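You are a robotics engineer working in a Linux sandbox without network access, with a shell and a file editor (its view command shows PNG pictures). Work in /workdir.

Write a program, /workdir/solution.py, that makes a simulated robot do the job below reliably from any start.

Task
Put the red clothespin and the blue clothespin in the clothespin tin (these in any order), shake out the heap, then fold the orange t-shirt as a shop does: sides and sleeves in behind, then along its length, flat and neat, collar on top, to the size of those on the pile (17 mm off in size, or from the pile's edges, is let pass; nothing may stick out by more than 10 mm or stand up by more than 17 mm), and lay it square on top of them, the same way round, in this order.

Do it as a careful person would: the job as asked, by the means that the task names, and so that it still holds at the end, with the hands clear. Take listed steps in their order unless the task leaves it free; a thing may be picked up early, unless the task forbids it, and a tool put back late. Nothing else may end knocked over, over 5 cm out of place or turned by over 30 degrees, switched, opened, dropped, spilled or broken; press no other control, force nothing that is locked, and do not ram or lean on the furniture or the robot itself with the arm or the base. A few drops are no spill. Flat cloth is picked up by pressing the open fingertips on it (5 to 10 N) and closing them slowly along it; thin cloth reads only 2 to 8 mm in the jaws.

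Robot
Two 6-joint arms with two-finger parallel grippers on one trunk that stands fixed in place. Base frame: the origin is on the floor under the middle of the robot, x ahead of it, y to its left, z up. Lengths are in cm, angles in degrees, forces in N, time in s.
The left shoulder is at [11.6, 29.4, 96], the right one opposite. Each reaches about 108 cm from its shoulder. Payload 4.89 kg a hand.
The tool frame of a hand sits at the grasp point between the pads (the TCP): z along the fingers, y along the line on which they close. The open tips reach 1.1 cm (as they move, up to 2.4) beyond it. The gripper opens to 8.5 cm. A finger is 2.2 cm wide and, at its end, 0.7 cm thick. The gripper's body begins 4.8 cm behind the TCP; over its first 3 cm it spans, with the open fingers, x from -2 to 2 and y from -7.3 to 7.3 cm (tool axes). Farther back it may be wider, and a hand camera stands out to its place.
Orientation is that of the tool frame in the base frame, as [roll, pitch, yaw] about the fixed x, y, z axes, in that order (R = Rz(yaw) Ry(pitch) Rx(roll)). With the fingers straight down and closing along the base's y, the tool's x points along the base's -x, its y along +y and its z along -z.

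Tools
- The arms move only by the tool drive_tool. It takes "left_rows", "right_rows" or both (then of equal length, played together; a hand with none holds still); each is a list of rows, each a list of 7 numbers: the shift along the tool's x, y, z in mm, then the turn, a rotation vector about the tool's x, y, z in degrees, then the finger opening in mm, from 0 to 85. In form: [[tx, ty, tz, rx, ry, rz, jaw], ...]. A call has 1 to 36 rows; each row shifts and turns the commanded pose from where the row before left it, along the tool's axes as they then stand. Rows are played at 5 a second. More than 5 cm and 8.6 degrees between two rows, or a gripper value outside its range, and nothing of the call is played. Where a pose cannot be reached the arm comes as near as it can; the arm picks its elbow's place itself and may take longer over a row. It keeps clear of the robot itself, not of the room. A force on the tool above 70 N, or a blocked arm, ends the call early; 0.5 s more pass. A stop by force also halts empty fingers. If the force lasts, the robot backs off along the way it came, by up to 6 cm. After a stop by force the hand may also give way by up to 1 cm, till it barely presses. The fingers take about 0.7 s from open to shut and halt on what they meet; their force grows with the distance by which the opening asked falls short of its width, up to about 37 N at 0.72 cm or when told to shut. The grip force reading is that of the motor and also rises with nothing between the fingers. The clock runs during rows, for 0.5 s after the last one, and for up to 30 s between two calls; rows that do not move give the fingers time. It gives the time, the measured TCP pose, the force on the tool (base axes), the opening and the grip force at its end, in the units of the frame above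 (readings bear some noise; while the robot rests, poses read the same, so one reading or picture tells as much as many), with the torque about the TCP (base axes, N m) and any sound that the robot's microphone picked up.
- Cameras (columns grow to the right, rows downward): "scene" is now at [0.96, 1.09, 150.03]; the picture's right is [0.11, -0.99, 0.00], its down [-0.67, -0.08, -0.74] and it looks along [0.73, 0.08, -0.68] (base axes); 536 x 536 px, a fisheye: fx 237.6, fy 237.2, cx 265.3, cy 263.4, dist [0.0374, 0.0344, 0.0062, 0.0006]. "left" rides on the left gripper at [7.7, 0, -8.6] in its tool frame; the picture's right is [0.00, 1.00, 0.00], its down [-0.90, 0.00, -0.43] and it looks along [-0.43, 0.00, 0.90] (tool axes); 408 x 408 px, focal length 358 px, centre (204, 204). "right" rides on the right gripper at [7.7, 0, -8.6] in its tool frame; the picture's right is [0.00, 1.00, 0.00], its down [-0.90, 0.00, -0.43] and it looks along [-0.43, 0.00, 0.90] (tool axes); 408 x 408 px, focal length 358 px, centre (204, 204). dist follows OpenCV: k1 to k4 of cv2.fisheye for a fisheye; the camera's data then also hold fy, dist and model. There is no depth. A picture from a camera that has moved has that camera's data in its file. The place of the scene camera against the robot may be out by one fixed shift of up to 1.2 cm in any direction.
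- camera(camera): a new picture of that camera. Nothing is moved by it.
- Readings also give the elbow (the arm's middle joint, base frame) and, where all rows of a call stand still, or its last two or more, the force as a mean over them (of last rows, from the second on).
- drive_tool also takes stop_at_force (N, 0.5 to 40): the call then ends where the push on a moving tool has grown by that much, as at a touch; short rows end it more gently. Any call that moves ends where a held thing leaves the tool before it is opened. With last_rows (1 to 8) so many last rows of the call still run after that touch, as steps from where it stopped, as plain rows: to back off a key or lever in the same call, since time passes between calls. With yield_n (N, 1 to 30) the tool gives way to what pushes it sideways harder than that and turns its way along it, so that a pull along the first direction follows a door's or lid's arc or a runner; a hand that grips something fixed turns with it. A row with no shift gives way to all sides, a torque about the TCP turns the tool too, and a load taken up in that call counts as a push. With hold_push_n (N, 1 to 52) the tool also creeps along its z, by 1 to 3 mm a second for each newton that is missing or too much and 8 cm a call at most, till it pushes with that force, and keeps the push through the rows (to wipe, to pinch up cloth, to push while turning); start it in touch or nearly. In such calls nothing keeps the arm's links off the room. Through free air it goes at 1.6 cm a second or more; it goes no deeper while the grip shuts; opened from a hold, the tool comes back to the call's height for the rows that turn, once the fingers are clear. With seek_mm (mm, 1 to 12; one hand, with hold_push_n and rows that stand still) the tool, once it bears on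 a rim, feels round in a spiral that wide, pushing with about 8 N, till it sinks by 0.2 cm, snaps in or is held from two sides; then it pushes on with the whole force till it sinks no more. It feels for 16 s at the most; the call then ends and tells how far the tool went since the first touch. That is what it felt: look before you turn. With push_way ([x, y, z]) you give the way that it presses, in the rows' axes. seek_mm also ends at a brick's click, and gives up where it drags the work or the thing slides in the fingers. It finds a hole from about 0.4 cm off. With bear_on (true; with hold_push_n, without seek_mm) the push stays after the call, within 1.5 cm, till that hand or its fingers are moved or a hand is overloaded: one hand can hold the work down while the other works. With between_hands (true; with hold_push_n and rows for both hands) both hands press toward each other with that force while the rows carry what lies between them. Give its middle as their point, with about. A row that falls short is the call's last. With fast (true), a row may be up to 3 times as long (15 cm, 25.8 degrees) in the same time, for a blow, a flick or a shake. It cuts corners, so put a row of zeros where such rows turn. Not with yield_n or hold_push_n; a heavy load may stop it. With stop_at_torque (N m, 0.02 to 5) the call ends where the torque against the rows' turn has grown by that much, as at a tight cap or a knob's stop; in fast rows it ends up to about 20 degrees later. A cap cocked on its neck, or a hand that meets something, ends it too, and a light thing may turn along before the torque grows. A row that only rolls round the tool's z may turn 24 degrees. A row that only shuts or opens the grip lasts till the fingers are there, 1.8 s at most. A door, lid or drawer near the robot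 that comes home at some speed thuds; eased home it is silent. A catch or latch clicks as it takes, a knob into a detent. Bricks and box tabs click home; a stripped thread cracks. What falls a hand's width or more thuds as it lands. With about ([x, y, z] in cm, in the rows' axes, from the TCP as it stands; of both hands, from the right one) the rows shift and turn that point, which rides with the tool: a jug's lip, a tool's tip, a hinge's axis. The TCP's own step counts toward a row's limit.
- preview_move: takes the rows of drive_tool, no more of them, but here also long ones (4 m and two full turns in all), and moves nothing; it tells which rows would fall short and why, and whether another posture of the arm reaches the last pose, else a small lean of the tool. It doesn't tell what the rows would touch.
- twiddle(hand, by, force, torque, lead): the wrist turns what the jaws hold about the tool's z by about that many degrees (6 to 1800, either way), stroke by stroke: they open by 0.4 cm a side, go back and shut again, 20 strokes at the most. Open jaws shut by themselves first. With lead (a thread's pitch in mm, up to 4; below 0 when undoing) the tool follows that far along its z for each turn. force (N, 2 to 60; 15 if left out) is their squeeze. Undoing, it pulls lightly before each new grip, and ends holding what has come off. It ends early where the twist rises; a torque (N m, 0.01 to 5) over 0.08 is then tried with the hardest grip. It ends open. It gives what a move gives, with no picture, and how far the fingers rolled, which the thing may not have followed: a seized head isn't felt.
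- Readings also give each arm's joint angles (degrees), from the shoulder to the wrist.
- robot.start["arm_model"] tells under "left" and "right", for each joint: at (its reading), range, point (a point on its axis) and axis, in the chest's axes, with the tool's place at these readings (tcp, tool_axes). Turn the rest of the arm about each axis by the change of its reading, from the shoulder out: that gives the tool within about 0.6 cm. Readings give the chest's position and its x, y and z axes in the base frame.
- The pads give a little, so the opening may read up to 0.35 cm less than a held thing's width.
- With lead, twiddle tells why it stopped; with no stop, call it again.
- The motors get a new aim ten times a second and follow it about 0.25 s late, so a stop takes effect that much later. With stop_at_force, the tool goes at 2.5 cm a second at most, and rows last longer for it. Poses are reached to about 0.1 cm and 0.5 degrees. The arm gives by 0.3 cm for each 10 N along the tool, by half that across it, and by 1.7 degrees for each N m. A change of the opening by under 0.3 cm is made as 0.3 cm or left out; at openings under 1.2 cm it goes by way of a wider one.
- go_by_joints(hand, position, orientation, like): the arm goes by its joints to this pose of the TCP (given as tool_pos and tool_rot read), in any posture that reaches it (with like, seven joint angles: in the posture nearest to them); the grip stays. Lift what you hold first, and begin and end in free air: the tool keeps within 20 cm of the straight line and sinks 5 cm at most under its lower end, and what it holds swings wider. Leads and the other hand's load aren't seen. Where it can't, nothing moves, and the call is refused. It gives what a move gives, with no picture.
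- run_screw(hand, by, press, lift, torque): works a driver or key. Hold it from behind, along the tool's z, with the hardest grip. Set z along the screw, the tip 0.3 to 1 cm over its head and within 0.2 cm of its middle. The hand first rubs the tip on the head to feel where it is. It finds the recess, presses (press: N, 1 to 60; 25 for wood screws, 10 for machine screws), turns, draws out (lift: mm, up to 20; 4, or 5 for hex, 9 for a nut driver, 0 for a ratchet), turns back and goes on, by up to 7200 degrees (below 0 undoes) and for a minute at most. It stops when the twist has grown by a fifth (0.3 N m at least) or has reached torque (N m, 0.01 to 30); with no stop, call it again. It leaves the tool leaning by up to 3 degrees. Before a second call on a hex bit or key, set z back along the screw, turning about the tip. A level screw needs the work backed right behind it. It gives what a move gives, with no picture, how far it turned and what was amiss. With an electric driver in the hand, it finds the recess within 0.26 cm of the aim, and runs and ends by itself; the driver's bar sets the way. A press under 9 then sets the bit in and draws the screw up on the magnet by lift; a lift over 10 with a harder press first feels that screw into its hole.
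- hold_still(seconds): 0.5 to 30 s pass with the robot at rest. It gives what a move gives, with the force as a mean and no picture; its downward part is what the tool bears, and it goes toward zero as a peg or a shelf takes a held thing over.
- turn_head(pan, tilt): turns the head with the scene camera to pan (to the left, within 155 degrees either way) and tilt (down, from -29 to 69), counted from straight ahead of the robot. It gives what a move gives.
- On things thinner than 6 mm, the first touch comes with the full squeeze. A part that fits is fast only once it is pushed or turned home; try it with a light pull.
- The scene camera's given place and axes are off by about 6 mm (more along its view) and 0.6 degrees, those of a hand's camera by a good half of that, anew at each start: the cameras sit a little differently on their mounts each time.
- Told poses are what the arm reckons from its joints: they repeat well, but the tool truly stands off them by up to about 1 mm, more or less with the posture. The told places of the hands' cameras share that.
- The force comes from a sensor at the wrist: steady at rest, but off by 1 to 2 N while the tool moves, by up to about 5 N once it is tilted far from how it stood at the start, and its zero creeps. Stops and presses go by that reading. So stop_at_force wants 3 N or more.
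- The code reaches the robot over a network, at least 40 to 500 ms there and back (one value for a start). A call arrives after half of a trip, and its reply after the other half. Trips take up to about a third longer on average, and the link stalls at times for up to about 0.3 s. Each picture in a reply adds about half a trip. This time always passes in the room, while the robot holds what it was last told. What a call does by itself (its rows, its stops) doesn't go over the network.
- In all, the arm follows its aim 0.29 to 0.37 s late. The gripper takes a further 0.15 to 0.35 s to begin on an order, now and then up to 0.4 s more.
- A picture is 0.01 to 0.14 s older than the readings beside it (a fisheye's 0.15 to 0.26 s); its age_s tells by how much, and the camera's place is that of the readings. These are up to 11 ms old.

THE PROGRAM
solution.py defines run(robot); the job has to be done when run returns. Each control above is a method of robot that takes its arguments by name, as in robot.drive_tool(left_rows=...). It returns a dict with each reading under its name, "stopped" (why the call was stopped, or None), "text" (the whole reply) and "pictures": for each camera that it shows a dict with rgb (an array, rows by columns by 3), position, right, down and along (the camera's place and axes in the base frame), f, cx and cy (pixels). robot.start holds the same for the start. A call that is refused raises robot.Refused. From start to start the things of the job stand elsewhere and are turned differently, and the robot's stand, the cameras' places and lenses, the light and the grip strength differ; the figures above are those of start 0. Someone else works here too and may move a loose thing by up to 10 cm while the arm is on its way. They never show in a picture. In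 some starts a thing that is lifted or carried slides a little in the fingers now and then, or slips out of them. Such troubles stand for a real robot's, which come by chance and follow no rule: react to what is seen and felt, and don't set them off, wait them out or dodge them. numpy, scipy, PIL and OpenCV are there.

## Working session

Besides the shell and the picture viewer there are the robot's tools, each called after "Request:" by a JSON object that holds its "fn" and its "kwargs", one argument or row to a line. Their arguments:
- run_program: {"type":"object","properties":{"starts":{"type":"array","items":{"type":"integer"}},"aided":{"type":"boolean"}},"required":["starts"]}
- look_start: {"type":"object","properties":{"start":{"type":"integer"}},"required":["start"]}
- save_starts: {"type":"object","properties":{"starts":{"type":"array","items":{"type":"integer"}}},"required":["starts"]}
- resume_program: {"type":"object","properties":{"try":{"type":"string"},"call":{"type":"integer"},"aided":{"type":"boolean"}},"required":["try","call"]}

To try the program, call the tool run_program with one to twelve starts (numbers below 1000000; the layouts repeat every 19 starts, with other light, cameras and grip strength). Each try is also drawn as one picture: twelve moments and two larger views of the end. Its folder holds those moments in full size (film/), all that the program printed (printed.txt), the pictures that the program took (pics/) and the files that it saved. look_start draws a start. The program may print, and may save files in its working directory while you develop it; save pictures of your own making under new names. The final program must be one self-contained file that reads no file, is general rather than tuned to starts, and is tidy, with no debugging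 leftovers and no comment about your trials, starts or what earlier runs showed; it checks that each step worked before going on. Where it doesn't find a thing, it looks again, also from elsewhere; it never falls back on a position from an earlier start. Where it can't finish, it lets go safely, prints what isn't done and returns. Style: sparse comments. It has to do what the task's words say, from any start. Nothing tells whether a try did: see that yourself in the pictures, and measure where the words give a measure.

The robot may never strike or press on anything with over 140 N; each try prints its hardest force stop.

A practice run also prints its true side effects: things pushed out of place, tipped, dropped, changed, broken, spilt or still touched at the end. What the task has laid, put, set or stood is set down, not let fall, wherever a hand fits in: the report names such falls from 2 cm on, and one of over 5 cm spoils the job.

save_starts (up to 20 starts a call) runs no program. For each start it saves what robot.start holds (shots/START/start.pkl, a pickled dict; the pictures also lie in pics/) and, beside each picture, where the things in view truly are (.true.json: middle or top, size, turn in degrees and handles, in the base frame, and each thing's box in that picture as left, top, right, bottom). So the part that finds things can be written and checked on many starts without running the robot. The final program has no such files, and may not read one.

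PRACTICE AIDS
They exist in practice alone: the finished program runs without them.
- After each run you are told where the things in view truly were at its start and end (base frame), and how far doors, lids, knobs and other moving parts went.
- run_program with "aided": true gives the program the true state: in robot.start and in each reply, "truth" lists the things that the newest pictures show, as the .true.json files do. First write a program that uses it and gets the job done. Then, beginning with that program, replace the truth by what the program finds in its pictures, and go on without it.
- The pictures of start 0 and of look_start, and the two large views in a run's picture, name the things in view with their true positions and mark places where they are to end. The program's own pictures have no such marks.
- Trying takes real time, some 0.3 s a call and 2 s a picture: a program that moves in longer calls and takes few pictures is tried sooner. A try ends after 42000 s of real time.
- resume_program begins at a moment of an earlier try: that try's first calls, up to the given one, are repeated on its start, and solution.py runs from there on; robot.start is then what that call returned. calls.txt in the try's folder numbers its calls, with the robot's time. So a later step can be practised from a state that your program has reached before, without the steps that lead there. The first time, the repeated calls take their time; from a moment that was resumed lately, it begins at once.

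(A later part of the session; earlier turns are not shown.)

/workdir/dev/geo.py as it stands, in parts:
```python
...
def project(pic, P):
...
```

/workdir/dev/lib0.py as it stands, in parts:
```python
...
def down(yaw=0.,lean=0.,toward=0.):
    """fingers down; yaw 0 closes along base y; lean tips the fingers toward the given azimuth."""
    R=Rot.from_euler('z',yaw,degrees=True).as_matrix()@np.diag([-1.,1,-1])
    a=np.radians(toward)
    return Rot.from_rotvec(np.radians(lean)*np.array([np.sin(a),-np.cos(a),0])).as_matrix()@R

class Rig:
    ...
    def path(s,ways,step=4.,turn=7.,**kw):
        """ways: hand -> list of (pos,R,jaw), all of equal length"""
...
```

```bash
cd /workdir && ls -R runs/003_start0 | head -50; cat runs/003_start0/calls.txt | cut -c1-200; head -c 3500 runs/003_start0/printed.txt
```

```text
runs/003_start0:
calls.txt
film
film.png
pics
printed.txt
shot_000_right_pile.pkl
shot_001_left_heap.pkl
shot_002_scene_.pkl
shot_003_scene_.pkl
solution.py

runs/003_start0/film:
00_0s.png
01_5s.png
02_5s.png
03_14s.png
04_14s.png
05_21s.png
06_21s.png
07_22s.png
08_22s.png
09_25s.png
10_25s.png
11_25s.png

runs/003_start0/pics:
000_left.json
000_left.png
000_right.json
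000_right.png
000_scene.json
000_scene.png
002_right.json
002_right.png
003_left.json
003_left.png
014_scene.json
014_scene.png
016_scene.json
016_scene.png
1 3.2 s drive_tool
2 3.4 s camera
3 3.7 s camera
4 5.1 s turn_head
5 5.2 s preview_move
6 7.3 s drive_tool
7 9.3 s drive_tool
8 14.1 s drive_tool
9 18.3 s drive_tool
10 21.5 s drive_tool
11 21.6 s camera
12 24.4 s hold_still
13 24.6 s camera
dict_keys(['stopped', 'text', 't', 'left_tool_pos', 'left_tool_rot', 'left_contact_force', 'left_moment', 'left_grip_width', 'left_finger_force', 'left_joint angles', 'left_elbow', 'right_tool_pos', 'right_tool_rot', 'right_contact_force', 'right_moment', 'right_grip_width', 'right_finger_force', 'right_joint angles', 'right_elbow', 'chest position', 'chest axes', 'head pan, tilt', 'truth', 'pictures', 'arm_model'])
t: 3.2
left_tool_pos: [75.02, 12.02, 99.99]
left_tool_rot: [-179.9, -0.1, 150.0]
left_contact_force: [0.5, -0.4, -0.2]
left_moment: [0.05, 0.08, 0.01]
left_grip_width: 8.53
left_finger_force: 0.1
left_joint angles: [13.2, 36.6, 0.0, 62.1, 98.6, 90.0, -16.7]
left_elbow: [30.5, 35.49, 130.11]
right_tool_pos: [78.04, -32.05, 105.03]
right_tool_rot: [-180.0, -24.8, 179.9]
right_contact_force: [-0.8, 0.4, -0.4]
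right_moment: [-0.1, -0.11, -0.01]
right_grip_width: 8.53
right_finger_force: 0.0
right_joint angles: [-2.4, 55.5, 0.0, 18.0, 48.7, 91.0, -2.1]
right_elbow: [41.0, -42.81, 120.1]
left joints allow a turn about the tool's z of: [150.0, -190.0]
right joints allow a turn about the tool's z of: [170.0, -170.0]
chest position: [-0.01, 0.01, 96.0]
chest axes: [[1.0, -0.0001, 0.0001], [0.0001, 1.0, -0.0001], [-0.0001, 0.0001, 1.0]]
head pan, tilt: [6.5, 42.7]
dict_keys(['stopped', 'text', 't', 'left_tool_pos', 'left_tool_rot', 'left_contact_force', 'left_moment', 'left_grip_width', 'left_finger_force', 'left_joint angles', 'left_elbow', 'right_tool_pos', 'right_tool_rot', 'right_contact_force', 'right_moment', 'right_grip_width', 'right_finger_force', 'right_joint angles', 'right_elbow', "left joints allow a turn about the tool's z of", "right joints allow a turn about the tool's z of", 'chest position', 'chest axes', 'head pan, tilt', 'truth', 'pictures']) []
[3.2] look right [78.04, -32.05, 105.03] [-180.0, -24.8, 179.9] F [-0.8, 0.4, -0.4] w 8.53 0.0 wall 4.6
[3.2] shot right [78.04, -32.05, 105.03] [-180.0, -24.8, 179.9] F [-0.8, 0.4, -0.4] w 8.53 0.0 wall 5.5
t: 5.1
left_tool_pos: [75.01, 12.03, 99.99]
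left_tool_rot: [-179.9, -0.1, 150.1]
left_contact_force: [0.4, -0.2, -0.3]
left_moment: [0.02, 0.05, 0.02]
left_grip_width: 8.53
left_finger_force: 0.1
left_joint angles: [13.2, 36.6, 0.0, 62.2, 98.6, 89.9, -16.7]
left_elbow: [30.5, 35.49, 130.11]
right_tool_pos: [78.04, -31.98, 105.0]
right_tool_rot: [-179.9, -24.8, 179.9]
right_contact_force: [-0.4, 0.1, 0.0]
right_moment: [-0.05, -0.07, -0.02]
right_grip_width: 8.53
right_finger_force: 0.1
right_joint angles: [-2.3, 55.5, 0.0, 18.0, 48.8, 91.0, -2.0]
right_elbow: [40.99, -42.7, 120.09]
chest position: [-0.01, 0.01, 96.0]
chest axes: [[1.0, 0.0, 0.0], [0.0, 1.0, 0.0], [0.0, 0.0, 1.0]]
head pan, tilt: [-0.1, 40.0] []
left hand would fall short: row 1 (row 1: joint 3 at its end (1 is at the shoulder); short by 17.4 cm and 0.0 degrees; no clear posture reaches the last pose from here)
[9.3] above left [84.96, 1.08, 86.06] [179.9, 15.1, 149.8] F [-0.4, -0.3, -0.5] w 5.96 0.1 wall 15.8
stopped: stopped in row 10 (left hand): the force on the tool changed by as much as was asked; the commanded pose now lies on the row's line, as far along as the tool got
[14.1] down left [85.1, 0.95, 77.35] [179.8, 15.3, 149.8] F [-0.7, -0.2, 2.5] w 6.0 0.8 wall 67.5
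[18.3] grip left [85.08, 0.98, 77.72] [179.9, 15.2, 149.8] F [-0.5, -0.3, 8.8] w 1.4 35.6 wall 178.1
[21.5] lift left [81.86, 3.47, 112.54] [-179.9, 6.1, 150.4] F [-1.0, -0.6, -0.9] w 1.32 33.5 wall 296.1
{'name': 'orange t-shirt', 'c
```

View /workdir/runs/003_start0/film.png

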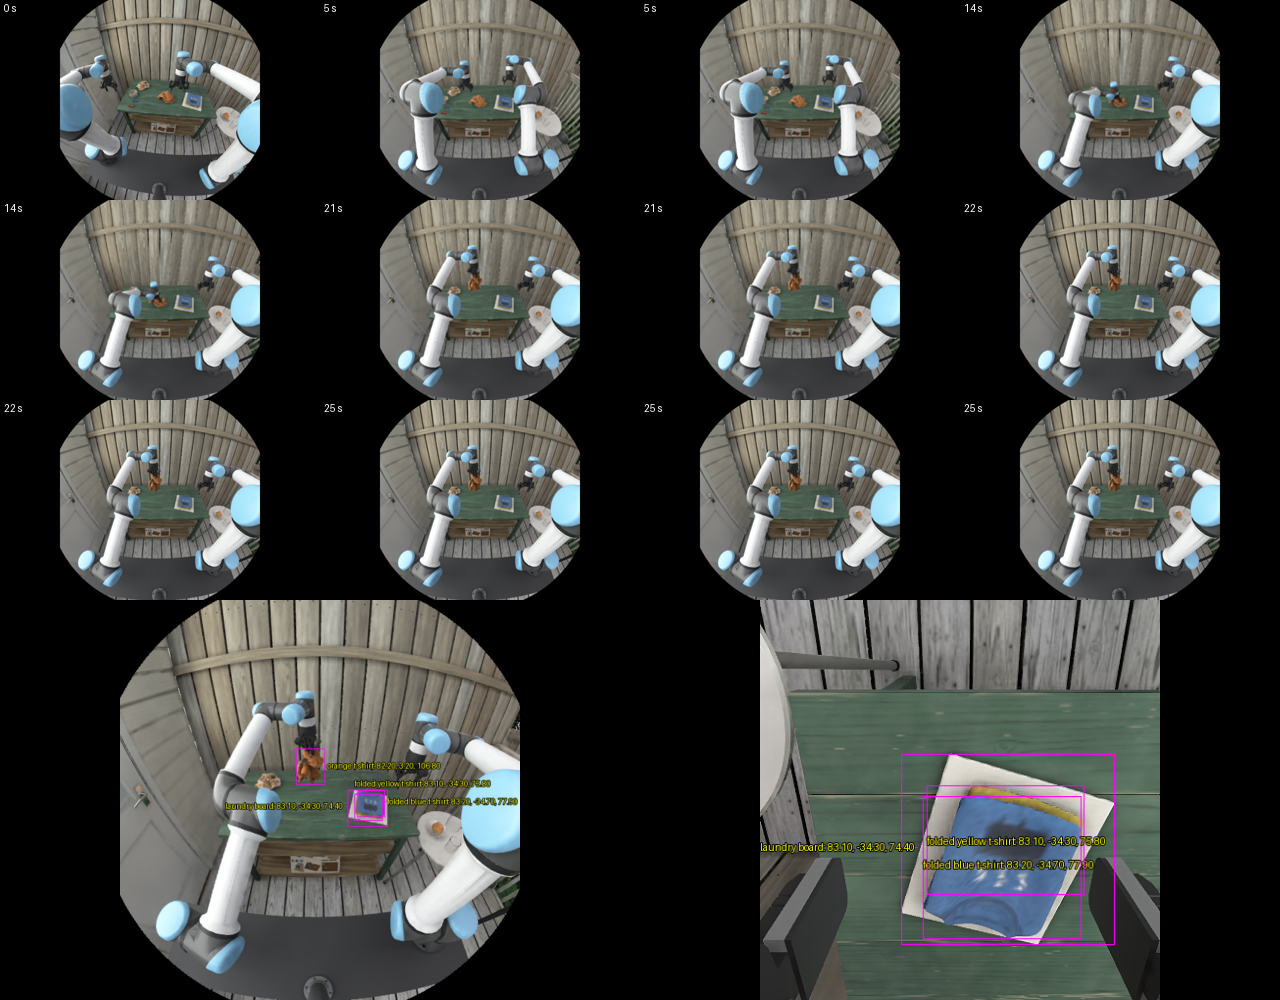

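```bash
cd /workdir && python3 -c "
import cv2,numpy as np
a=cv2.imread('runs/003_start0/pics/002_right.png')[130:360,130:360]
b=cv2.imread('runs/003_start0/pics/003_left.png')
c=cv2.imread('runs/003_start0/pics/016_scene.png')[150:290,180:320]
cv2.imwrite('/tmp/o.png',np.hstack([cv2.resize(i,(640,640),interpolation=cv2.INTER_CUBIC) for i in (a,b,c)]))
"
```

```text
(no output)
```

View /tmp/o.png

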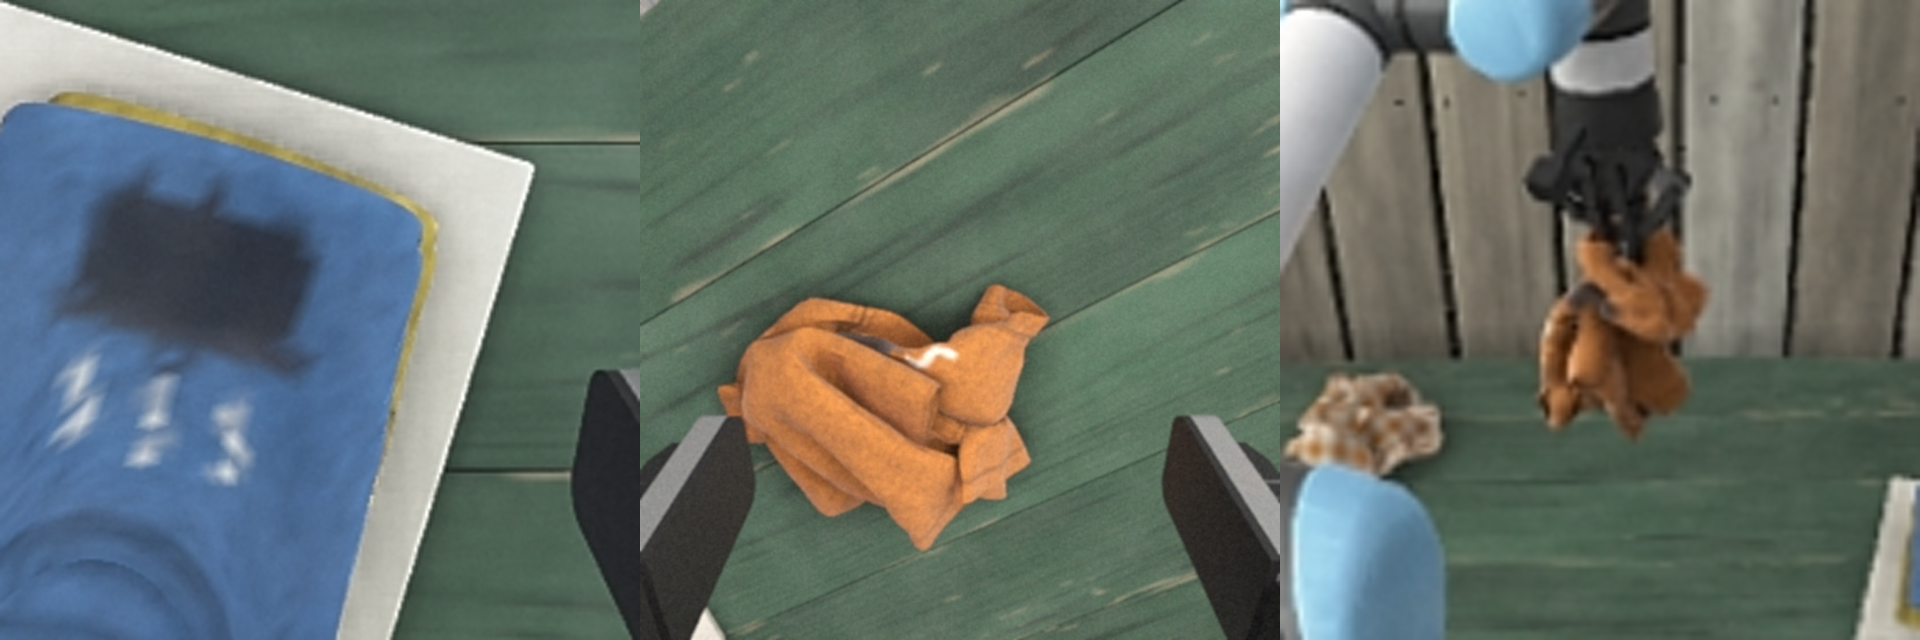

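```bash
cd /workdir && cat > dev/kin.py <<'EOF'
import numpy as np, pickle
from scipy.spatial.transform import Rotation as Rot
class Arm:
    def __init__(s,m,chest=(0,0,96.)):
        k=[i for i,a in enumerate(m['axis']) if np.any(a)]
        s.k=k
        s.at=np.radians(np.array(m['at'])[k]); s.rng=np.radians(np.array(m['range'])[k])
        s.pt=np.array(m['point'])[k]+chest; s.ax=np.array(m['axis'])[k]; s.ax/=np.linalg.norm(s.ax,axis=1)[:,None]
        s.tcp=np.array(m['tcp'])+chest; s.R=Rot.from_matrix(np.array(m['tool_axes']).T).as_matrix()
    def fk(s,q):
        R=np.eye(3); t=np.zeros(3); P=[];A=[]
        for p,a,Q in zip(s.pt,s.ax,Rot.from_rotvec(s.ax*(q-s.at)[:,None]).as_matrix()):
            P.append(R@p+t);A.append(R@a)
            t=t+R@(p-Q@p); R=R@Q
        return R@s.tcp+t,R@s.R,np.array(P),np.array(A)
    def ik(s,p,R,q=None,it=60):
        q=s.at.copy() if q is None else q.copy()
        for _ in range(it):
            x,Q,P,A=s.fk(q)
            e=np.r_[p-x,30*Rot.from_matrix(R@Q.T).as_rotvec()]
            if np.abs(e).max()<.02: break
            J=np.vstack([np.cross(A,x-P).T,30*A.T])
            d=np.linalg.solve(J.T@J+1*np.eye(6),J.T@e)
            q=np.clip(q+d*min(1,.3/np.abs(d).max()),s.rng[:,0],s.rng[:,1])
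        return q,np.abs(e).max()
_d=pickle.load(open('/workdir/shots/0/start.pkl','rb'))
ARM={h:Arm(_d['arm_model'][h]) for h in('left','right')}
EOF
python3 -c "
import sys;sys.path.insert(0,'dev')
from kin import *
from lib0 import down
a=ARM['left']
q,e=a.ik(np.array([75,12,100.]),down(-30));print(np.degrees(q),e)
q,e=ARM['right'].ik(np.array([78,-32,105.]),down(0,-25));print(np.degrees(q),e)
# max radius by height and lean
for z in (76,85,95,105,115,125,135,145):
    row=[]
    for lean in (-25,0,10,20,30,45,60,90):
        best=0;q=None
        for r in np.arange(50,115,1.):
            q,e=a.ik(np.array([6+r,42,z]),down(0,lean,0),q)
            if e<.05 and q[2]>np.radians(12): best=r
        row.append(int(best))
    print(z,row)
"
```

```text
[ 13.23290869  36.51600655  62.21708361  98.72983904  90.00102573
 -16.76573131] 0.000883609913941541
[-2.3680633  55.68703042 17.71238601 48.42723304 90.99841166 -2.14766359] 0.0038275928547051308
76 [80, 92, 96, 99, 102, 105, 106, 100]
85 [79, 91, 95, 99, 102, 106, 107, 103]
95 [77, 88, 93, 97, 101, 105, 108, 105]
105 [73, 85, 90, 94, 99, 104, 107, 106]
115 [67, 79, 85, 90, 95, 101, 105, 106]
125 [59, 72, 78, 84, 89, 96, 101, 104]
135 [0, 62, 69, 75, 81, 90, 96, 101]
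145 [0, 0, 55, 63, 71, 81, 89, 96]
```

```bash
cd /workdir && python3 -c "
import sys;sys.path.insert(0,'dev')
from geo import *
import pickle,json
for s in range(20):
    d=pickle.load(open(f'shots/{s}/start.pkl','rb'))
    T={}
    for c in ['scene','left','right']:
        for t in json.load(open(f'shots/{s}/pics/000_{c}.true.json'))['things']: T[t['name']]=t
    L=d['pictures']['left'];R=d['pictures']['right']
    def col(pic,P,k=2):
        u,v=project(pic,np.array(P,float)).round().astype(int)
        return np.median(pic['rgb'][v-k:v+k+1,u-k:u+k+1].reshape(-1,3),0).astype(int)
    print(s,'red',col(L,np.array(T['red clothespin']['centre'])+[0,-2,0]),'blue',col(L,np.array(T['blue clothespin']['centre'])+[0,-2,0]),'table',col(L,[62,50,74],8),col(R,[66,0,74],8),'orange',col(R,[85,1,79],12),L['f'],L['cx'],R['f'],d['pictures']['scene']['f'])
"
```

```text
0 red [223  79  70] blue [ 68 112 189] table [113 135 116] [ 87 112  95] orange [203 134  78] 358.2 204.0 358.2 237.6
1 red [58 15  9] blue [ 41  65 103] table [61 72 56] [57 73 57] orange [120  74  42] 358.2 204.0 358.2 237.6
2 red [54 15  9] blue [15 36 68] table [57 72 59] [74 91 71] orange [140  86  50] 358.2 204.0 358.2 237.6
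3 red [151  58  52] blue [ 57  87 141] table [70 87 74] [70 88 71] orange [157  95  52] 358.2 204.0 358.2 237.6
4 red [142  35  28] blue [ 74 125 216] table [114 140 124] [71 94 78] orange [123  80  46] 358.2 204.0 358.2 237.6
5 red [166  65  60] blue [48 53 55] table [72 94 80] [70 93 78] orange [147  94  55] 358.2 204.0 358.2 237.6
6 red [101  36  30] blue [ 58  86 143] table [72 85 73] [77 92 75] orange [185 113  64] 358.2 204.0 358.2 237.6
7 red [123  53  45] blue [ 38  70 124] table [108 128 110] [ 90 117  96] orange [213 141  80] 358.2 204.0 358.2 237.6
8 red [76 32 27] blue [22 36 54] table [58 71 58] [52 70 58] orange [140  91  50] 358.2 204.0 358.2 237.6
9 red [89 30 26] blue [ 70 122 221] table [109 140 131] [ 88 112  91] orange [201 131  76] 358.2 204.0 358.2 237.6
10 red [87 26 19] blue [26 44 74] table [84 96 76] [ 86 120 101] orange [206 148  87] 358.2 204.0 358.2 237.6
11 red [75 60 48] blue [56 69 97] table [77 90 71] [79 99 76] orange [164 103  61] 358.2 204.0 358.2 237.6
12 red [163  62  57] blue [ 60  89 144] table [69 83 70] [68 85 68] orange [169 105  59] 358.2 204.0 358.2 237.6
13 red [121  36  28] blue [24 49 85] table [102 124 103] [70 91 77] orange [137  87  49] 358.2 204.0 358.2 237.6
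14 red [147  55  52] blue [ 47  75 129] table [62 75 64] [66 81 65] orange [169 102  58] 358.2 204.0 358.2 237.6
15 red [174  78  72] blue [ 40  70 115] table [ 80 103  86] [78 93 71] orange [139  80  43] 358.2 204.0 358.2 237.6
16 red [158  57  51] blue [19 37 66] table [70 85 72] [76 90 71] orange [183 110  59] 358.2 204.0 358.2 237.6
17 red [184  68  60] blue [ 60  99 161] table [ 83 103  87] [ 86 112  93] orange [190 125  72] 358.2 204.0 358.2 237.6
18 red [149  74  58] blue [ 53  83 131] table [103 116  91] [76 96 75] orange [177 113  61] 358.2 204.0 358.2 237.6
19 red [130  32  22] blue [26 49 87] table [108 120  98] [74 95 79] orange [192 125  71] 358.2 204.0 358.2 237.6
```

```bash
mkdir -p /workdir/dev/src && cd /workdir && cat > dev/src/00_core.py <<'EOF'
import cv2
import numpy as np
from scipy import ndimage, optimize
from scipy.spatial.transform import Rotation
import time, pickle  #dbg
T0 = time.time()  #dbg

HANDS = ("left", "right")
OTHER = {"left": "right", "right": "left"}
SIDE = {"left": 1.0, "right": -1.0}
TABLE_Z = 74.0
TABLE = (58.0, 126.0, -59.0, 59.0)
TIP = 2.4
UP = np.array([0.0, 0.0, 1.0])


class Trouble(Exception):
    """A step could not be carried out."""


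def unit(v):
    v = np.asarray(v, float)
    return v / (np.linalg.norm(v, axis=-1, keepdims=True) + 1e-12)


def heading(v):
    return float(np.degrees(np.arctan2(v[1], v[0])))


def way(angle):
    return np.array([np.cos(np.radians(angle)), np.sin(np.radians(angle))])


def wrap(angle, period=360.0):
    return (angle + period / 2) % period - period / 2


def above(xy, height=0.0):
    return np.array([xy[0], xy[1], TABLE_Z + height])


def turn(axis, angle):
    return Rotation.from_rotvec(unit(axis) * np.radians(angle)).as_matrix()


def fingers_down(yaw=0.0, lean=0.0, toward=None):
    """Tool axes; at yaw 0 the jaws close along y. The tips lean toward the given heading."""
    x, y = way(yaw if toward is None else toward)
    return turn([y, -x, 0], lean) @ turn(UP, yaw) @ np.diag([-1.0, 1.0, -1.0])


class Arm:
    """Kinematics of one arm, from the robot's own model."""

    def __init__(self, model, chest):
        self.used = [i for i, axis in enumerate(model["axis"]) if np.any(axis)]
        self.zero = np.radians(np.array(model["at"])[self.used])
        self.limits = np.radians(np.array(model["range"])[self.used])
        self.points = np.array(model["point"])[self.used] + chest
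        self.axes = unit(np.array(model["axis"])[self.used])
        self.tcp = np.array(model["tcp"]) + chest
        self.tool = Rotation.from_matrix(np.array(model["tool_axes"]).T).as_matrix()
        self.foot = self.points[0, :2]

    def forward(self, q):
        rot, shift, points, axes = np.eye(3), np.zeros(3), [], []
        steps = Rotation.from_rotvec(self.axes * (q - self.zero)[:, None]).as_matrix()
        for point, axis, step in zip(self.points, self.axes, steps):
            points.append(rot @ point + shift)
            axes.append(rot @ axis)
            shift = shift + rot @ (point - step @ point)
            rot = rot @ step
        return rot @ self.tcp + shift, rot @ self.tool, np.array(points), np.array(axes)

    def solve(self, tcp, rot):
        q = self.zero.copy()
        for _ in range(40):
            here, axes_now, points, axes = self.forward(q)
            miss = np.r_[tcp - here, 30 * Rotation.from_matrix(rot @ axes_now.T).as_rotvec()]
            if np.abs(miss).max() < 0.05:
                return q
            jac = np.vstack([np.cross(axes, here - points).T, 30 * axes.T])
            step = np.linalg.solve(jac.T @ jac + np.eye(6), jac.T @ miss)
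            q = np.clip(q + step * min(1.0, 0.35 / np.abs(step).max()), *self.limits.T)
        return None

    def reaches(self, tip, rot):
        q = self.solve(tip - TIP * rot[:, 2], rot)
        return q is not None and q[2] > np.radians(14)


class Picture:
    """One camera picture with its geometry."""

    def __init__(self, data, tool=None, opening=None):
        self.rgb = np.ascontiguousarray(data["rgb"], np.uint8)
        self.place = np.array(data["position"], float)
        self.axes = np.array([data["right"], data["down"], data["along"]], float).T
        self.focal = np.array([data["f"], data.get("fy", data["f"])], float)
        self.centre = np.array([data["cx"], data["cy"]], float) - 0.5
        self.dist = data["dist"] if data.get("model") == "fisheye" else None
        self.clear = np.ones(self.rgb.shape[:2], np.uint8)
        if tool is not None:
            self.hide_fingers(*tool, opening)

    def hide_fingers(self, tip, rot, opening):
        end = 0.25 - 1.3 * (opening / 8.5) ** 2.5
        for side in (1, -1):
            corners = [(x * w, side * (opening / 2 + y), z) for x in (1, -1)
                       for w, y, z in ((1.4, -0.35, end), (1.4, 1.2, end), (1.4, -0.35, -6), (1.9, 2.4, end - 3), (2.2, 4, -6))]
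            hull = cv2.convexHull(self.project(tip + np.array(corners) @ rot.T).astype(np.int32))
            cv2.fillConvexPoly(self.clear, hull, 0)

    def project(self, points):
        local = (np.asarray(points, float) - self.place) @ self.axes
        flat, depth = local[..., :2], local[..., 2:]
        if self.dist is None:
            return self.centre + self.focal * flat / np.maximum(depth, 0.5)
        radius = np.linalg.norm(flat, axis=-1, keepdims=True) + 1e-9
        angle = np.arctan2(radius, depth)
        bent = angle * (1 + sum(k * angle ** (2 * i + 2) for i, k in enumerate(self.dist)))
        return self.centre + self.focal * flat * bent / radius

    def rays(self, pixels):
        flat = (np.asarray(pixels, float) - self.centre) / self.focal
        if self.dist is None:
            return unit(np.concatenate([flat, np.ones_like(flat[..., :1])], -1)) @ self.axes.T
        bent = np.linalg.norm(flat, axis=-1, keepdims=True) + 1e-9
        angle = bent.copy()
        for _ in range(12):
            angle = bent / (1 + sum(k * angle ** (2 * i + 2) for i, k in enumerate(self.dist)))
        return np.concatenate([flat / bent * np.sin(angle), np.cos(angle)], -1) @ self.axes.T

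    def on_plane(self, pixels, height=0.0):
        rays = self.rays(pixels)
        return (self.place + rays * (TABLE_Z + height - self.place[2]) / rays[..., 2:])[..., :2]


class Grid:
    """A map of the table seen from above: rows run along -x, columns along -y."""

    def __init__(self, box=TABLE, cell=0.2):
        self.corner, self.cell = np.array([box[1], box[3]], float), cell
        self.shape = (int((box[1] - box[0]) / cell), int((box[3] - box[2]) / cell))
        self.xy = self.place(np.stack(np.indices(self.shape), -1))

    def place(self, cells):
        return self.corner - np.asarray(cells, float) * self.cell

    def cells(self, xy):
        return (self.corner - np.asarray(xy, float)) / self.cell

    def read(self, layer, xy):
        return ndimage.map_coordinates(layer, np.moveaxis(self.cells(np.atleast_2d(xy)), -1, 0), order=1, mode="nearest")

    def view(self, picture, height=0.0):
        """The picture laid on a level plane, and where it shows that plane."""
        points = np.dstack([self.xy, np.full(self.shape, TABLE_Z + height)])
        u, v = np.moveaxis(picture.project(points).astype(np.float32), -1, 0)
        rgb = cv2.remap(picture.rgb.astype(np.float32), u, v, cv2.INTER_LINEAR, borderMode=cv2.BORDER_REPLICATE)
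        return rgb, cv2.remap(picture.clear, u, v, cv2.INTER_NEAREST) > 0


def tints(rgb):
    """Redness and blueness (log ratios to green), and brightness."""
    logs = np.log(np.asarray(rgb, np.float32) + 4)
    return logs[..., 0] - logs[..., 1], logs[..., 2] - logs[..., 1], np.max(rgb, -1)


def blobs(mask, least=1):
    count, labels, stats, _ = cv2.connectedComponentsWithStats(mask.astype(np.uint8))
    order = sorted(range(1, count), key=lambda i: -stats[i, cv2.CC_STAT_AREA])
    return [labels == i for i in order if stats[i, cv2.CC_STAT_AREA] >= least]


def disc(radius):
    return cv2.getStructuringElement(cv2.MORPH_ELLIPSE, (2 * int(radius) + 1,) * 2)


def morph(mask, operation, radius):
    return cv2.morphologyEx(mask.astype(np.uint8), operation, disc(radius)) > 0


class Rig:
    """Moves the hands by fingertip poses in the base frame, and takes pictures."""

    def __init__(self, robot):
        self.robot, self.now = robot, robot.start
        chest = np.array(self.now["chest position"], float)
        model = self.now.get("arm_model") or DEV_MODEL  #dbg
        self.arms = {h: Arm(model[h], chest) for h in HANDS}  #dbg
        #rel self.arms = {h: Arm(self.now["arm_model"][h], chest) for h in HANDS}
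        self.jaw = {h: min(85.0, 10 * self.width(h)) for h in HANDS}
        self.mount = {h: np.zeros(6) for h in HANDS}
        self.shots, self.truth = 0, {}  #dbg
        for h in HANDS:  #dbg
            if self.now[h + "_finger_force"] > 8: self.jaw[h] = 0.0  #dbg

    def pose(self, hand):
        rot = Rotation.from_euler("xyz", self.now[hand + "_tool_rot"], degrees=True).as_matrix()
        return np.array(self.now[hand + "_tool_pos"], float) + TIP * rot[:, 2], rot

    def tip(self, hand):
        return self.pose(hand)[0]

    def width(self, hand):
        return float(self.now[hand + "_grip_width"])

    def force(self, hand):
        return np.array(self.now[hand + "_contact_force"], float)

    def play(self, tracks, **options):
        """Plays one (tip, axes, jaw) per row and hand; tells why it stopped, if it did."""
        for first in range(0, len(next(iter(tracks.values()))), 36):
            rows = {}
            for hand, track in tracks.items():
                tip, rot = self.pose(hand)
                rows[hand + "_rows"] = []
                for new_tip, new_rot, jaw in track[first:first + 36]:
                    shift = rot.T @ (new_tip - tip - TIP * (new_rot[:, 2] - rot[:, 2]))
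                    twist = Rotation.from_matrix(rot.T @ new_rot).as_rotvec(degrees=True)
                    rows[hand + "_rows"].append([float(v) for v in (*10 * shift, *twist, np.clip(jaw, 0, 85))])
                    tip, rot, self.jaw[hand] = new_tip, new_rot, jaw
            self.now = self.robot.drive_tool(**rows, **options)
            for hand in tracks: self.say("  drive%d %s" % (len(rows[hand + "_rows"]), options or ""), hand)  #dbg
            if self.now["stopped"]: print("  stopped:", self.now["stopped"])  #dbg
            extra = [l for l in self.now["text"].split("\n") if not l.startswith(("t:", "left_", "right_", "left joints", "right joints", "chest", "head", "truth", "stopped"))]  #dbg
            if extra: print("  text:", extra)  #dbg
            if self.now["stopped"]:
                return self.now["stopped"]
        return None

    def tracks(self, routes, step=4.5, swing=8.0):
        """Rows through the waypoints (tip, axes, jaw) of each hand; None keeps a value."""
        last = {h: (*self.pose(h), self.jaw[h]) for h in routes}
        tracks = {h: [] for h in routes}
        for k in range(max(len(route) for route in routes.values())):
            goal, twist, count = {}, {}, 1
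            for hand, route in routes.items():
                given = [*(route[k] if k < len(route) else ()), None, None, None]
                goal[hand] = [old if new is None else np.array(new, float) for old, new in zip(last[hand], given)]
                twist[hand] = Rotation.from_matrix(last[hand][1].T @ goal[hand][1]).as_rotvec()
                angle = np.linalg.norm(twist[hand])
                length = np.linalg.norm(goal[hand][0] - last[hand][0])
                count = max(count, int(np.ceil(max(length / step, np.degrees(angle) / swing))))
            for hand in routes:
                (tip, rot, jaw), (new_tip, _, new_jaw) = last[hand], goal[hand]
                for u in np.arange(1, count + 1) / count:
                    tracks[hand].append((tip + u * (new_tip - tip), rot @ Rotation.from_rotvec(u * twist[hand]).as_matrix(), float(new_jaw)))
            last = goal
        return tracks

    def move(self, routes, step=4.5, swing=8.0, **options):
        return self.play(self.tracks(routes, step, swing), **options)

    def go(self, hand, tip=None, rot=None, jaw=None, **options):
        return self.move({hand: [(tip, rot, jaw)]}, **options)

    def set_jaws(self, hands, openings, **options):
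        rows = [[0.0] * 6 + [float(jaw)] for jaw in openings]
        self.now = self.robot.drive_tool(**{h + "_rows": rows for h in hands}, **options)
        self.jaw.update({h: float(openings[-1]) for h in hands})
        for hand in hands: self.say("  jaws %s %s" % (list(openings), options or ""), hand)  #dbg
        if self.now["stopped"]: print("  stopped:", self.now["stopped"])  #dbg

    def look(self, camera):
        reply = self.robot.camera(camera=camera)
        data = reply["pictures"][camera]
        self.keep(camera, reply)  #dbg
        if camera == "scene":
            return Picture(data)
        picture = Picture(data)
        remount(picture, self.mount[camera])
        picture.hide_fingers(*self.pose(camera), self.width(camera))
        return picture

    def keep(self, camera, reply):  #dbg
        things = reply.get("truth") or []  #dbg
        things = things.get("things") if isinstance(things, dict) else things  #dbg
        fresh = {t["name"]: t for t in things}  #dbg
        self.truth.update(fresh)  #dbg
        with open("shot_%03d_%s.pkl" % (self.shots, camera), "wb") as f:  #dbg
            pickle.dump({"camera": camera, "data": reply["pictures"][camera], "truth": fresh, "mount": dict(self.mount), "now": {k: v for k, v in self.now.items() if k not in ("pictures", "arm_model")}}, f)  #dbg
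        t = fresh.get("orange t-shirt")  #dbg
        print("  shot", self.shots, camera, t and (t["own_corners"], t["neck"], t["lies_open"], t["top_z"]))  #dbg
        self.shots += 1  #dbg

    def say(self, tag, hand):  #dbg
        print("[%.1f|%.0f]" % (self.now["t"], time.time() - T0), tag, hand, self.tip(hand).round(2).tolist(), self.now[hand + "_tool_rot"], "F", self.now[hand + "_contact_force"], "w", self.width(hand), self.now[hand + "_finger_force"], flush=True)  #dbg


def remount(picture, error):
    """Shifts and turns the camera of a picture, in its own axes."""
    picture.place = picture.place + picture.axes @ error[:3]
    picture.axes = picture.axes @ Rotation.from_rotvec(error[3:]).as_matrix()


EOF
cat > dev/src/10_pins.py <<'EOF'
PIN_HEIGHT = 1.5
TIN_RADIUS, TIN_HEIGHT, TIN_FLOOR = 5.5, 5.0, 0.4


def find_pin(picture, colour, height=0.0):
    """Middle and heading of the clothespin, or None."""
    grid = Grid(cell=0.1 if picture.place[2] < TABLE_Z + 30 else 0.15)
    rgb, seen = grid.view(picture, height + 0.6 * PIN_HEIGHT)
    red, blue, _ = tints(cv2.GaussianBlur(rgb, (0, 0), 1))
    mask = (red > 0.45) & (blue > -0.12 - 0.3 * red) if colour == "red" else (blue > 0.2) & (red < -0.2)
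    rim = morph(~seen, cv2.MORPH_DILATE, 2)
    for blob in blobs(morph(mask & seen, cv2.MORPH_CLOSE, 0.5 / grid.cell), 5 / grid.cell ** 2):
        middle, sides, angle = cv2.minAreaRect(grid.xy[blob].astype(np.float32))
        if 5.5 < max(sides) < 9.5 and min(sides) < 3.6 and not (blob & rim).any():
            spread = np.cov(grid.xy[blob].T)
            along = np.linalg.eigh(spread)[1][:, 1]
            mean = grid.xy[blob].mean(0)
            return mean + along * ((middle - mean) @ along), heading(along)
    return None


def find_tin(picture):
    """Middle of the tin, from the fit of its outline, or None."""
    grid = Grid(cell=0.4)
    red, blue, light = tints(cv2.GaussianBlur(picture.rgb.astype(np.float32), (0, 0), 1))
    ground, seen = grid.view(picture)
    ground_red = tints(ground)[0][seen]
    if ground_red.size < 200:
        return None
    green = np.percentile(ground_red, 20)
    grey = (red > green + 0.16) & (red < green + 0.45) & (np.abs(blue + 0.08) < 0.22)
    bare = (red < green + 0.16) & (blue < 0.1)
    vote = (grey.astype(np.float32) - bare) * picture.clear
    ring = np.array([way(a) for a in range(0, 360, 10)])

    def outline(middle, radius):
        points = [above(middle + radius * r, z) for r in ring for z in (0.3, TIN_HEIGHT)]
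        hull = cv2.convexHull(np.round(picture.project(points) * 8).astype(np.int32))
        return cv2.fillConvexPoly(np.zeros_like(picture.clear), hull, 1, shift=3) > 0

    def score(middle):
        inside = outline(middle, TIN_RADIUS)
        return vote[inside].sum() - 0.5 * vote[outline(middle, TIN_RADIUS + 0.6) & ~inside].sum()

    u, v = np.moveaxis(picture.project(np.dstack([grid.xy, np.full(grid.shape, TABLE_Z + TIN_HEIGHT)])).astype(np.float32), -1, 0)
    level = cv2.remap(vote, u, v, cv2.INTER_LINEAR)
    outer = disc(1.45 * TIN_RADIUS / grid.cell).astype(np.float32)
    inner = disc(TIN_RADIUS / grid.cell).astype(np.float32)
    inner = np.pad(inner, (len(outer) - len(inner)) // 2)
    match = cv2.filter2D(level, -1, inner / inner.sum() - (outer - inner) / (outer - inner).sum(), borderType=cv2.BORDER_REPLICATE)
    if match.max() < 0.6:
        return None
    middle = grid.place(np.unravel_index(match.argmax(), match.shape))
    for stride in (1.0, 1.0, 0.5, 0.5, 0.25, 0.12):
        middle = max((middle + stride * np.array([i, j]) for i in (0, -1, 1) for j in (0, -1, 1)), key=score)
    inside = outline(middle, TIN_RADIUS) & (picture.clear > 0)
    return middle if bare[inside].mean() < 0.12 else None


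EOF
cat > dev/build.py <<'EOF'
import sys,glob,pickle,re
# usage: build.py out main.py [rel]
out=sys.argv[1]; files=sorted(glob.glob('/workdir/dev/src/[0-8]*.py'))+[a for a in sys.argv[2:] if a.endswith('.py')]
rel='rel' in sys.argv
s=''.join(open(f).read() for f in files)
if rel:
    s=''.join(l.replace('#rel ','') for l in s.splitlines(True) if not l.rstrip().endswith('#dbg'))
    s=re.sub(r'\n{4,}','\n\n\n',s); s=re.sub(r'\n\n\n(    )',r'\n\n\1',s)
else:
    s+='\nDEV_MODEL='+repr(pickle.load(open('/workdir/shots/0/start.pkl','rb'))['arm_model'])+'\n'
open(out,'w').write(s.rstrip()+'\n'); compile(s,out,'exec')
EOF
python3 dev/build.py dev/sol.py && cat > dev/t_pins.py <<'EOF'
import sys;sys.path.insert(0,'/workdir/dev')
from sol import *
import json
for s in range(20):
    d=pickle.load(open(f'/workdir/shots/{s}/start.pkl','rb'))
    T={}
    for c in ['scene','left','right']:
        for t in json.load(open(f'/workdir/shots/{s}/pics/000_{c}.true.json'))['things']: T[t['name']]=t
    class R: start=d
    g=Rig(R)
    p=Picture(d['pictures']['left'],g.pose('left'),g.width('left'))
    o=[]
    t0=time.time()
    for c in('red','blue'):
        f=find_pin(p,c); t=T[c+' clothespin']
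        o.append(f and ((f[0]-t['centre'][:2]).round(2).tolist(),round(wrap(f[1]-t['yaw'],180),1)))
    m=find_tin(p); t=T.get('clothespin tin inside')
    print(s,o,m if m is None or t is None else (m-t['top'][:2]).round(2),round(time.time()-t0,2))
EOF
python3 dev/t_pins.py
```

```text
0 [([-0.09, -0.4], 1.1), ([-0.07, -0.4], 1.0)] [ 0.23 -0.2 ] 0.2
1 [([0.33, 0.18], 0.6), ([0.26, 0.23], -0.2)] None 0.16
2 [([0.53, 0.35], -0.4), ([0.49, 0.39], -0.6)] None 0.15
3 [([-0.24, -0.33], 0.8), ([-0.35, -0.32], 0.7)] [-1.53 -0.13] 0.16
4 [([-0.06, -0.25], 0.2), ([-0.15, -0.09], 0.5)] None 0.16
5 [None, None] None 0.15
6 [([0.26, -0.61], 0.0), ([0.25, -0.62], 0.4)] [ 0.5  -0.52] 0.15
7 [([0.4, -0.34], 0.2), ([0.33, -0.37], 0.2)] [ 0.6  -0.42] 0.15
8 [([0.82, -0.27], 0.1), ([0.76, -0.33], 1.3)] [ 0.47 -0.12] 0.15
9 [([0.03, -0.18], 1.2), ([-0.15, -0.02], 0.1)] None 0.16
10 [([0.26, 0.25], 1.0), ([0.32, 0.32], -0.1)] [0.43 0.33] 0.16
11 [([-0.34, 0.22], 1.6), None] [87.37 40.02] 0.14
12 [([-0.15, 0.32], -1.3), ([-0.24, 0.34], -0.5)] [-0.33  0.2 ] 0.14
13 [([0.2, -0.06], 0.2), ([0.18, -0.14], 0.6)] [-1.03 -0.18] 0.14
14 [([0.22, -0.01], 0.1), ([0.28, 0.04], 0.4)] [ 0.07 -0.03] 0.13
15 [([0.28, 0.0], 0.3), ([0.34, 0.02], -0.4)] [-0.33 -0.1 ] 0.13
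16 [([0.13, -0.07], 0.8), ([0.23, -0.19], 1.2)] [-1.03 -0.07] 0.13
17 [None, ([-0.31, -0.32], 0.5)] None 0.13
18 [([-0.3, 0.83], -0.3), ([-0.36, 0.77], 1.7)] None 0.14
19 [([0.43, -0.25], 0.5), ([0.34, -0.25], 0.9)] [-0.83 -0.08] 0.15
```

```bash
cd /workdir && cat > dev/t2.py <<'EOF'
import sys;sys.path.insert(0,'/workdir/dev')
from sol import *
ims=[]
for s in (2,3,13,16,19,8):
    d=pickle.load(open(f'/workdir/shots/{s}/start.pkl','rb'))
    class R: start=d
    g=Rig(R)
    p=Picture(d['pictures']['left'],g.pose('left'),g.width('left'))
    red, blue, light = tints(cv2.GaussianBlur(p.rgb.astype(np.float32), (0, 0), 1))
    a=p.rgb.copy(); a[morph(p.clear,cv2.MORPH_GRADIENT,1)]=(255,0,0)
    f=lambda x:np.dstack([np.clip(128+x*400,0,255).astype(np.uint8)]*3)
    ims.append(np.hstack([a,f(red),f(blue)])[240:])
cv2.imwrite('/tmp/o.png',np.vstack(ims)[...,::-1])
EOF
python3 dev/t2.py
```

```text
(no output)
```

View /tmp/o.png

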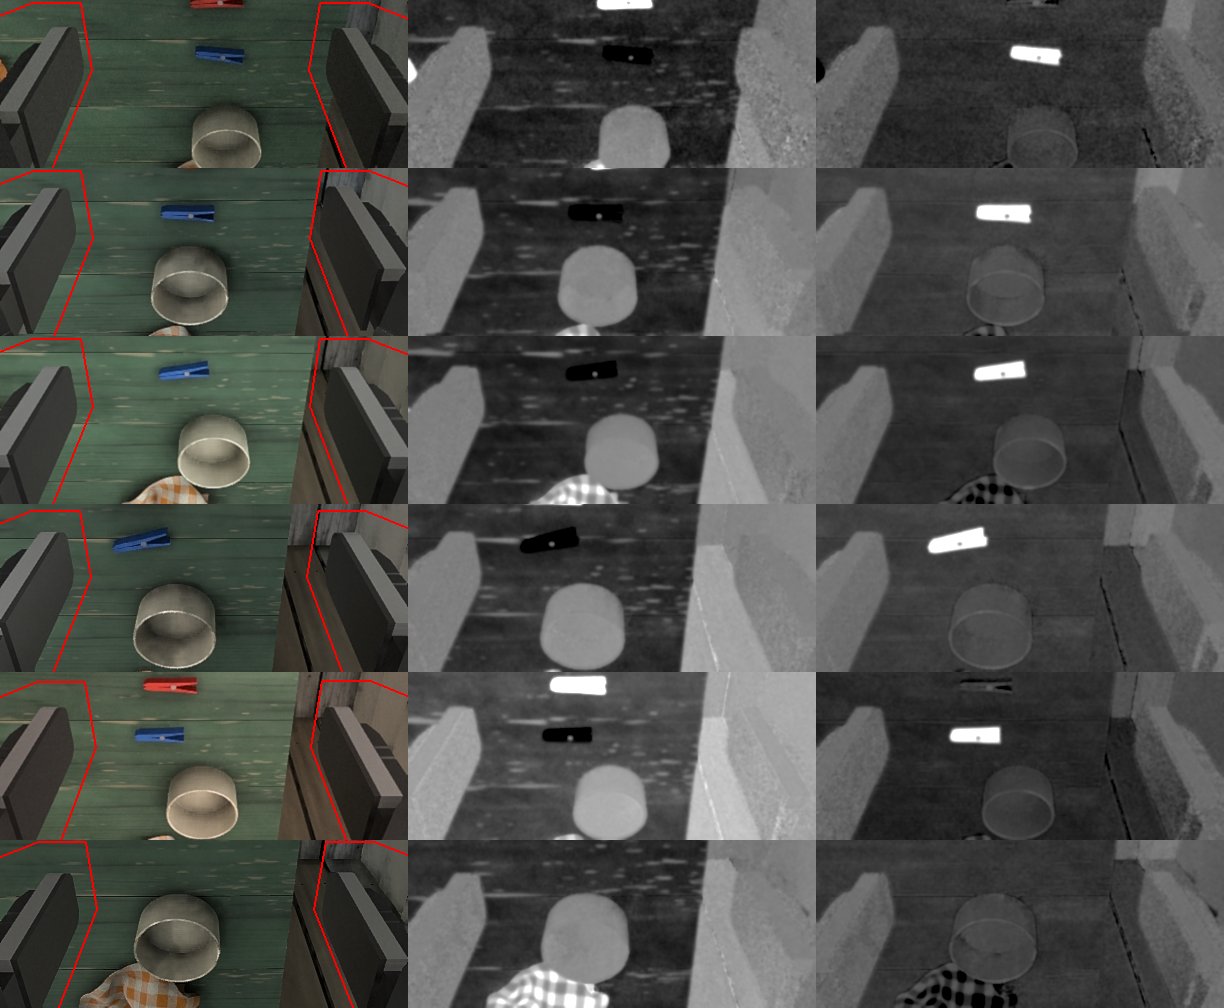

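```bash
cd /workdir && sed -i 's/ & (np.abs(blue + 0.08) < 0.22)/ \& (blue > -0.5) \& (blue < 0.15)/' dev/src/10_pins.py && cat > dev/e2.py <<'EOF'
def grip_yaw(angle, around):
    return around + wrap(angle - around, 180)

def run(robot):
    print('wall0', time.time())
    g=Rig(robot)
    g.truth.update({t['name']:t for t in (robot.start['truth']['things'] if isinstance(robot.start['truth'],dict) else robot.start['truth'])})
    first=abs(robot.start['left_tool_pos'][0]-51.56)<0.02
    for h,yaw,dx in ((26,0,4),(14,-75,0),(14,75,0),(6,0,0)):
        g.move({'left':[(above((68+dx,28),h),fingers_down(yaw),85)],'right':[(above((68+dx,-12),h),fingers_down(yaw),85)]})
        g.look('left'); g.look('right')
    if first:
        g.move({'left':[(above((66,22),3),fingers_down(0),0)],'right':[(above((66,-12),3),fingers_down(0),0)]})
        for j in (0,20,30,45,60,85):
            g.move({h:[(above(g.tip(h),0.6),None,j)] for h in HANDS})
            g.set_jaws(HANDS,[j]*8,hold_push_n=7)
            g.move({h:[(above(g.tip(h),2),None,j)] for h in HANDS})
            g.look('right')
        g.move({h:[(above(g.tip(h),1),None,30)] for h in HANDS})
        g.set_jaws(HANDS,[30,30,30,30,24,18,12,6,0,0],hold_push_n=7)
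        g.move({h:[(above(g.tip(h),1),None,30)] for h in HANDS})
        g.set_jaws(HANDS,[30]*2,hold_push_n=7)
        g.play({h:[(g.tip(h)+[0.01*(i%2),0,0],g.pose(h)[1],j) for i,j in enumerate([24,18,12,6,0,0])] for h in HANDS})
        g.move({h:[(above(g.tip(h),1),None,30)] for h in HANDS})
        g.set_jaws(HANDS,[30],hold_push_n=7)
        g.set_jaws(HANDS,[0],hold_push_n=7)
        g.move({h:[(above(g.tip(h),10),None,85)] for h in HANDS})
    g.move({'left':[(above((82,40),26),fingers_down(0,-5),85)],'right':[(above((80,-33),30),fingers_down(0,-15),85)]})
    g.look('right')
    pic=g.look('left'); tin=find_tin(pic); pins={c:find_pin(pic,c) for c in('red','blue')}
    print(tin,pins)
    g.go('right',above((88,-33),25),fingers_down(90,10,0)); g.look('right')
    g.go('right',above((60,-40),35),fingers_down(0))
    for c,side in (('blue',1),('red',-1)):
        xy,a=pins[c]
        R=fingers_down(grip_yaw(a,-90))
        g.go('left',above(xy,9),R,32)
        xy,a=find_pin(g.look('left'),c); print(c,xy,a,g.truth[c+' clothespin'])
        R=fingers_down(grip_yaw(a,-90))
        g.move({'left':[(above(xy,4),R),(above(xy,0.35),R)]},step=2)
        g.set_jaws(['left'],[0])
        g.go('left',above(xy,7.5)); g.look('left')
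        R=fingers_down(-90)
        g.go('left',above(tin+[1.25*side,0],7.5),R)
        t2=find_tin(g.look('left')); print('tin',tin,t2,g.truth.get('clothespin tin inside'))
        g.go('left',above(tin+[1.25*side,0],3),R,step=2)
        g.go('left',above(tin+[1.25*side,0],0.8),R,step=0.4,stop_at_force=4)
        g.set_jaws(['left'],[10*g.width('left')+10])
        g.go('left',above(tin+[1.25*side,0],10),R,step=2.5)
        g.look('left')
    g.go('left',above(tin,16),fingers_down(-90),85); g.look('left')
    print('wall1', time.time())
EOF
python3 dev/build.py dev/sol.py && python3 dev/t_pins.py | cut -c1-100; python3 dev/build.py solution.py dev/e2.py
```

```text
0 [([-0.09, -0.4], 1.1), ([-0.07, -0.4], 1.0)] [ 0.23 -0.2 ] 0.17
1 [([0.33, 0.18], 0.6), ([0.26, 0.23], -0.2)] None 0.14
2 [([0.53, 0.35], -0.4), ([0.49, 0.39], -0.6)] None 0.14
3 [([-0.24, -0.33], 0.8), ([-0.35, -0.32], 0.7)] [-1.53 -0.13] 0.14
4 [([-0.06, -0.25], 0.2), ([-0.15, -0.09], 0.5)] None 0.15
5 [None, None] None 0.14
6 [([0.26, -0.61], 0.0), ([0.25, -0.62], 0.4)] [ 0.5  -0.52] 0.15
7 [([0.4, -0.34], 0.2), ([0.33, -0.37], 0.2)] [ 0.6  -0.42] 0.15
8 [([0.82, -0.27], 0.1), ([0.76, -0.33], 1.3)] [ 0.47 -0.12] 0.14
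9 [([0.03, -0.18], 1.2), ([-0.15, -0.02], 0.1)] None 0.14
10 [([0.26, 0.25], 1.0), ([0.32, 0.32], -0.1)] [0.43 0.33] 0.15
11 [([-0.34, 0.22], 1.6), None] [87.37 40.02] 0.15
12 [([-0.15, 0.32], -1.3), ([-0.24, 0.34], -0.5)] [-0.33  0.2 ] 0.15
13 [([0.2, -0.06], 0.2), ([0.18, -0.14], 0.6)] [-1.03 -0.18] 0.15
14 [([0.22, -0.01], 0.1), ([0.28, 0.04], 0.4)] [ 0.07 -0.03] 0.14
15 [([0.28, 0.0], 0.3), ([0.34, 0.02], -0.4)] [-0.33 -0.1 ] 0.14
16 [([0.13, -0.07], 0.8), ([0.23, -0.19], 1.2)] [-1.03 -0.07] 0.14
17 [None, ([-0.31, -0.32], 0.5)] None 0.14
18 [([-0.3, 0.83], -0.3), ([-0.36, 0.77], 1.7)] None 0.13
19 [([0.43, -0.25], 0.5), ([0.34, -0.25], 0.9)] [-0.83 -0.08] 0.14
```

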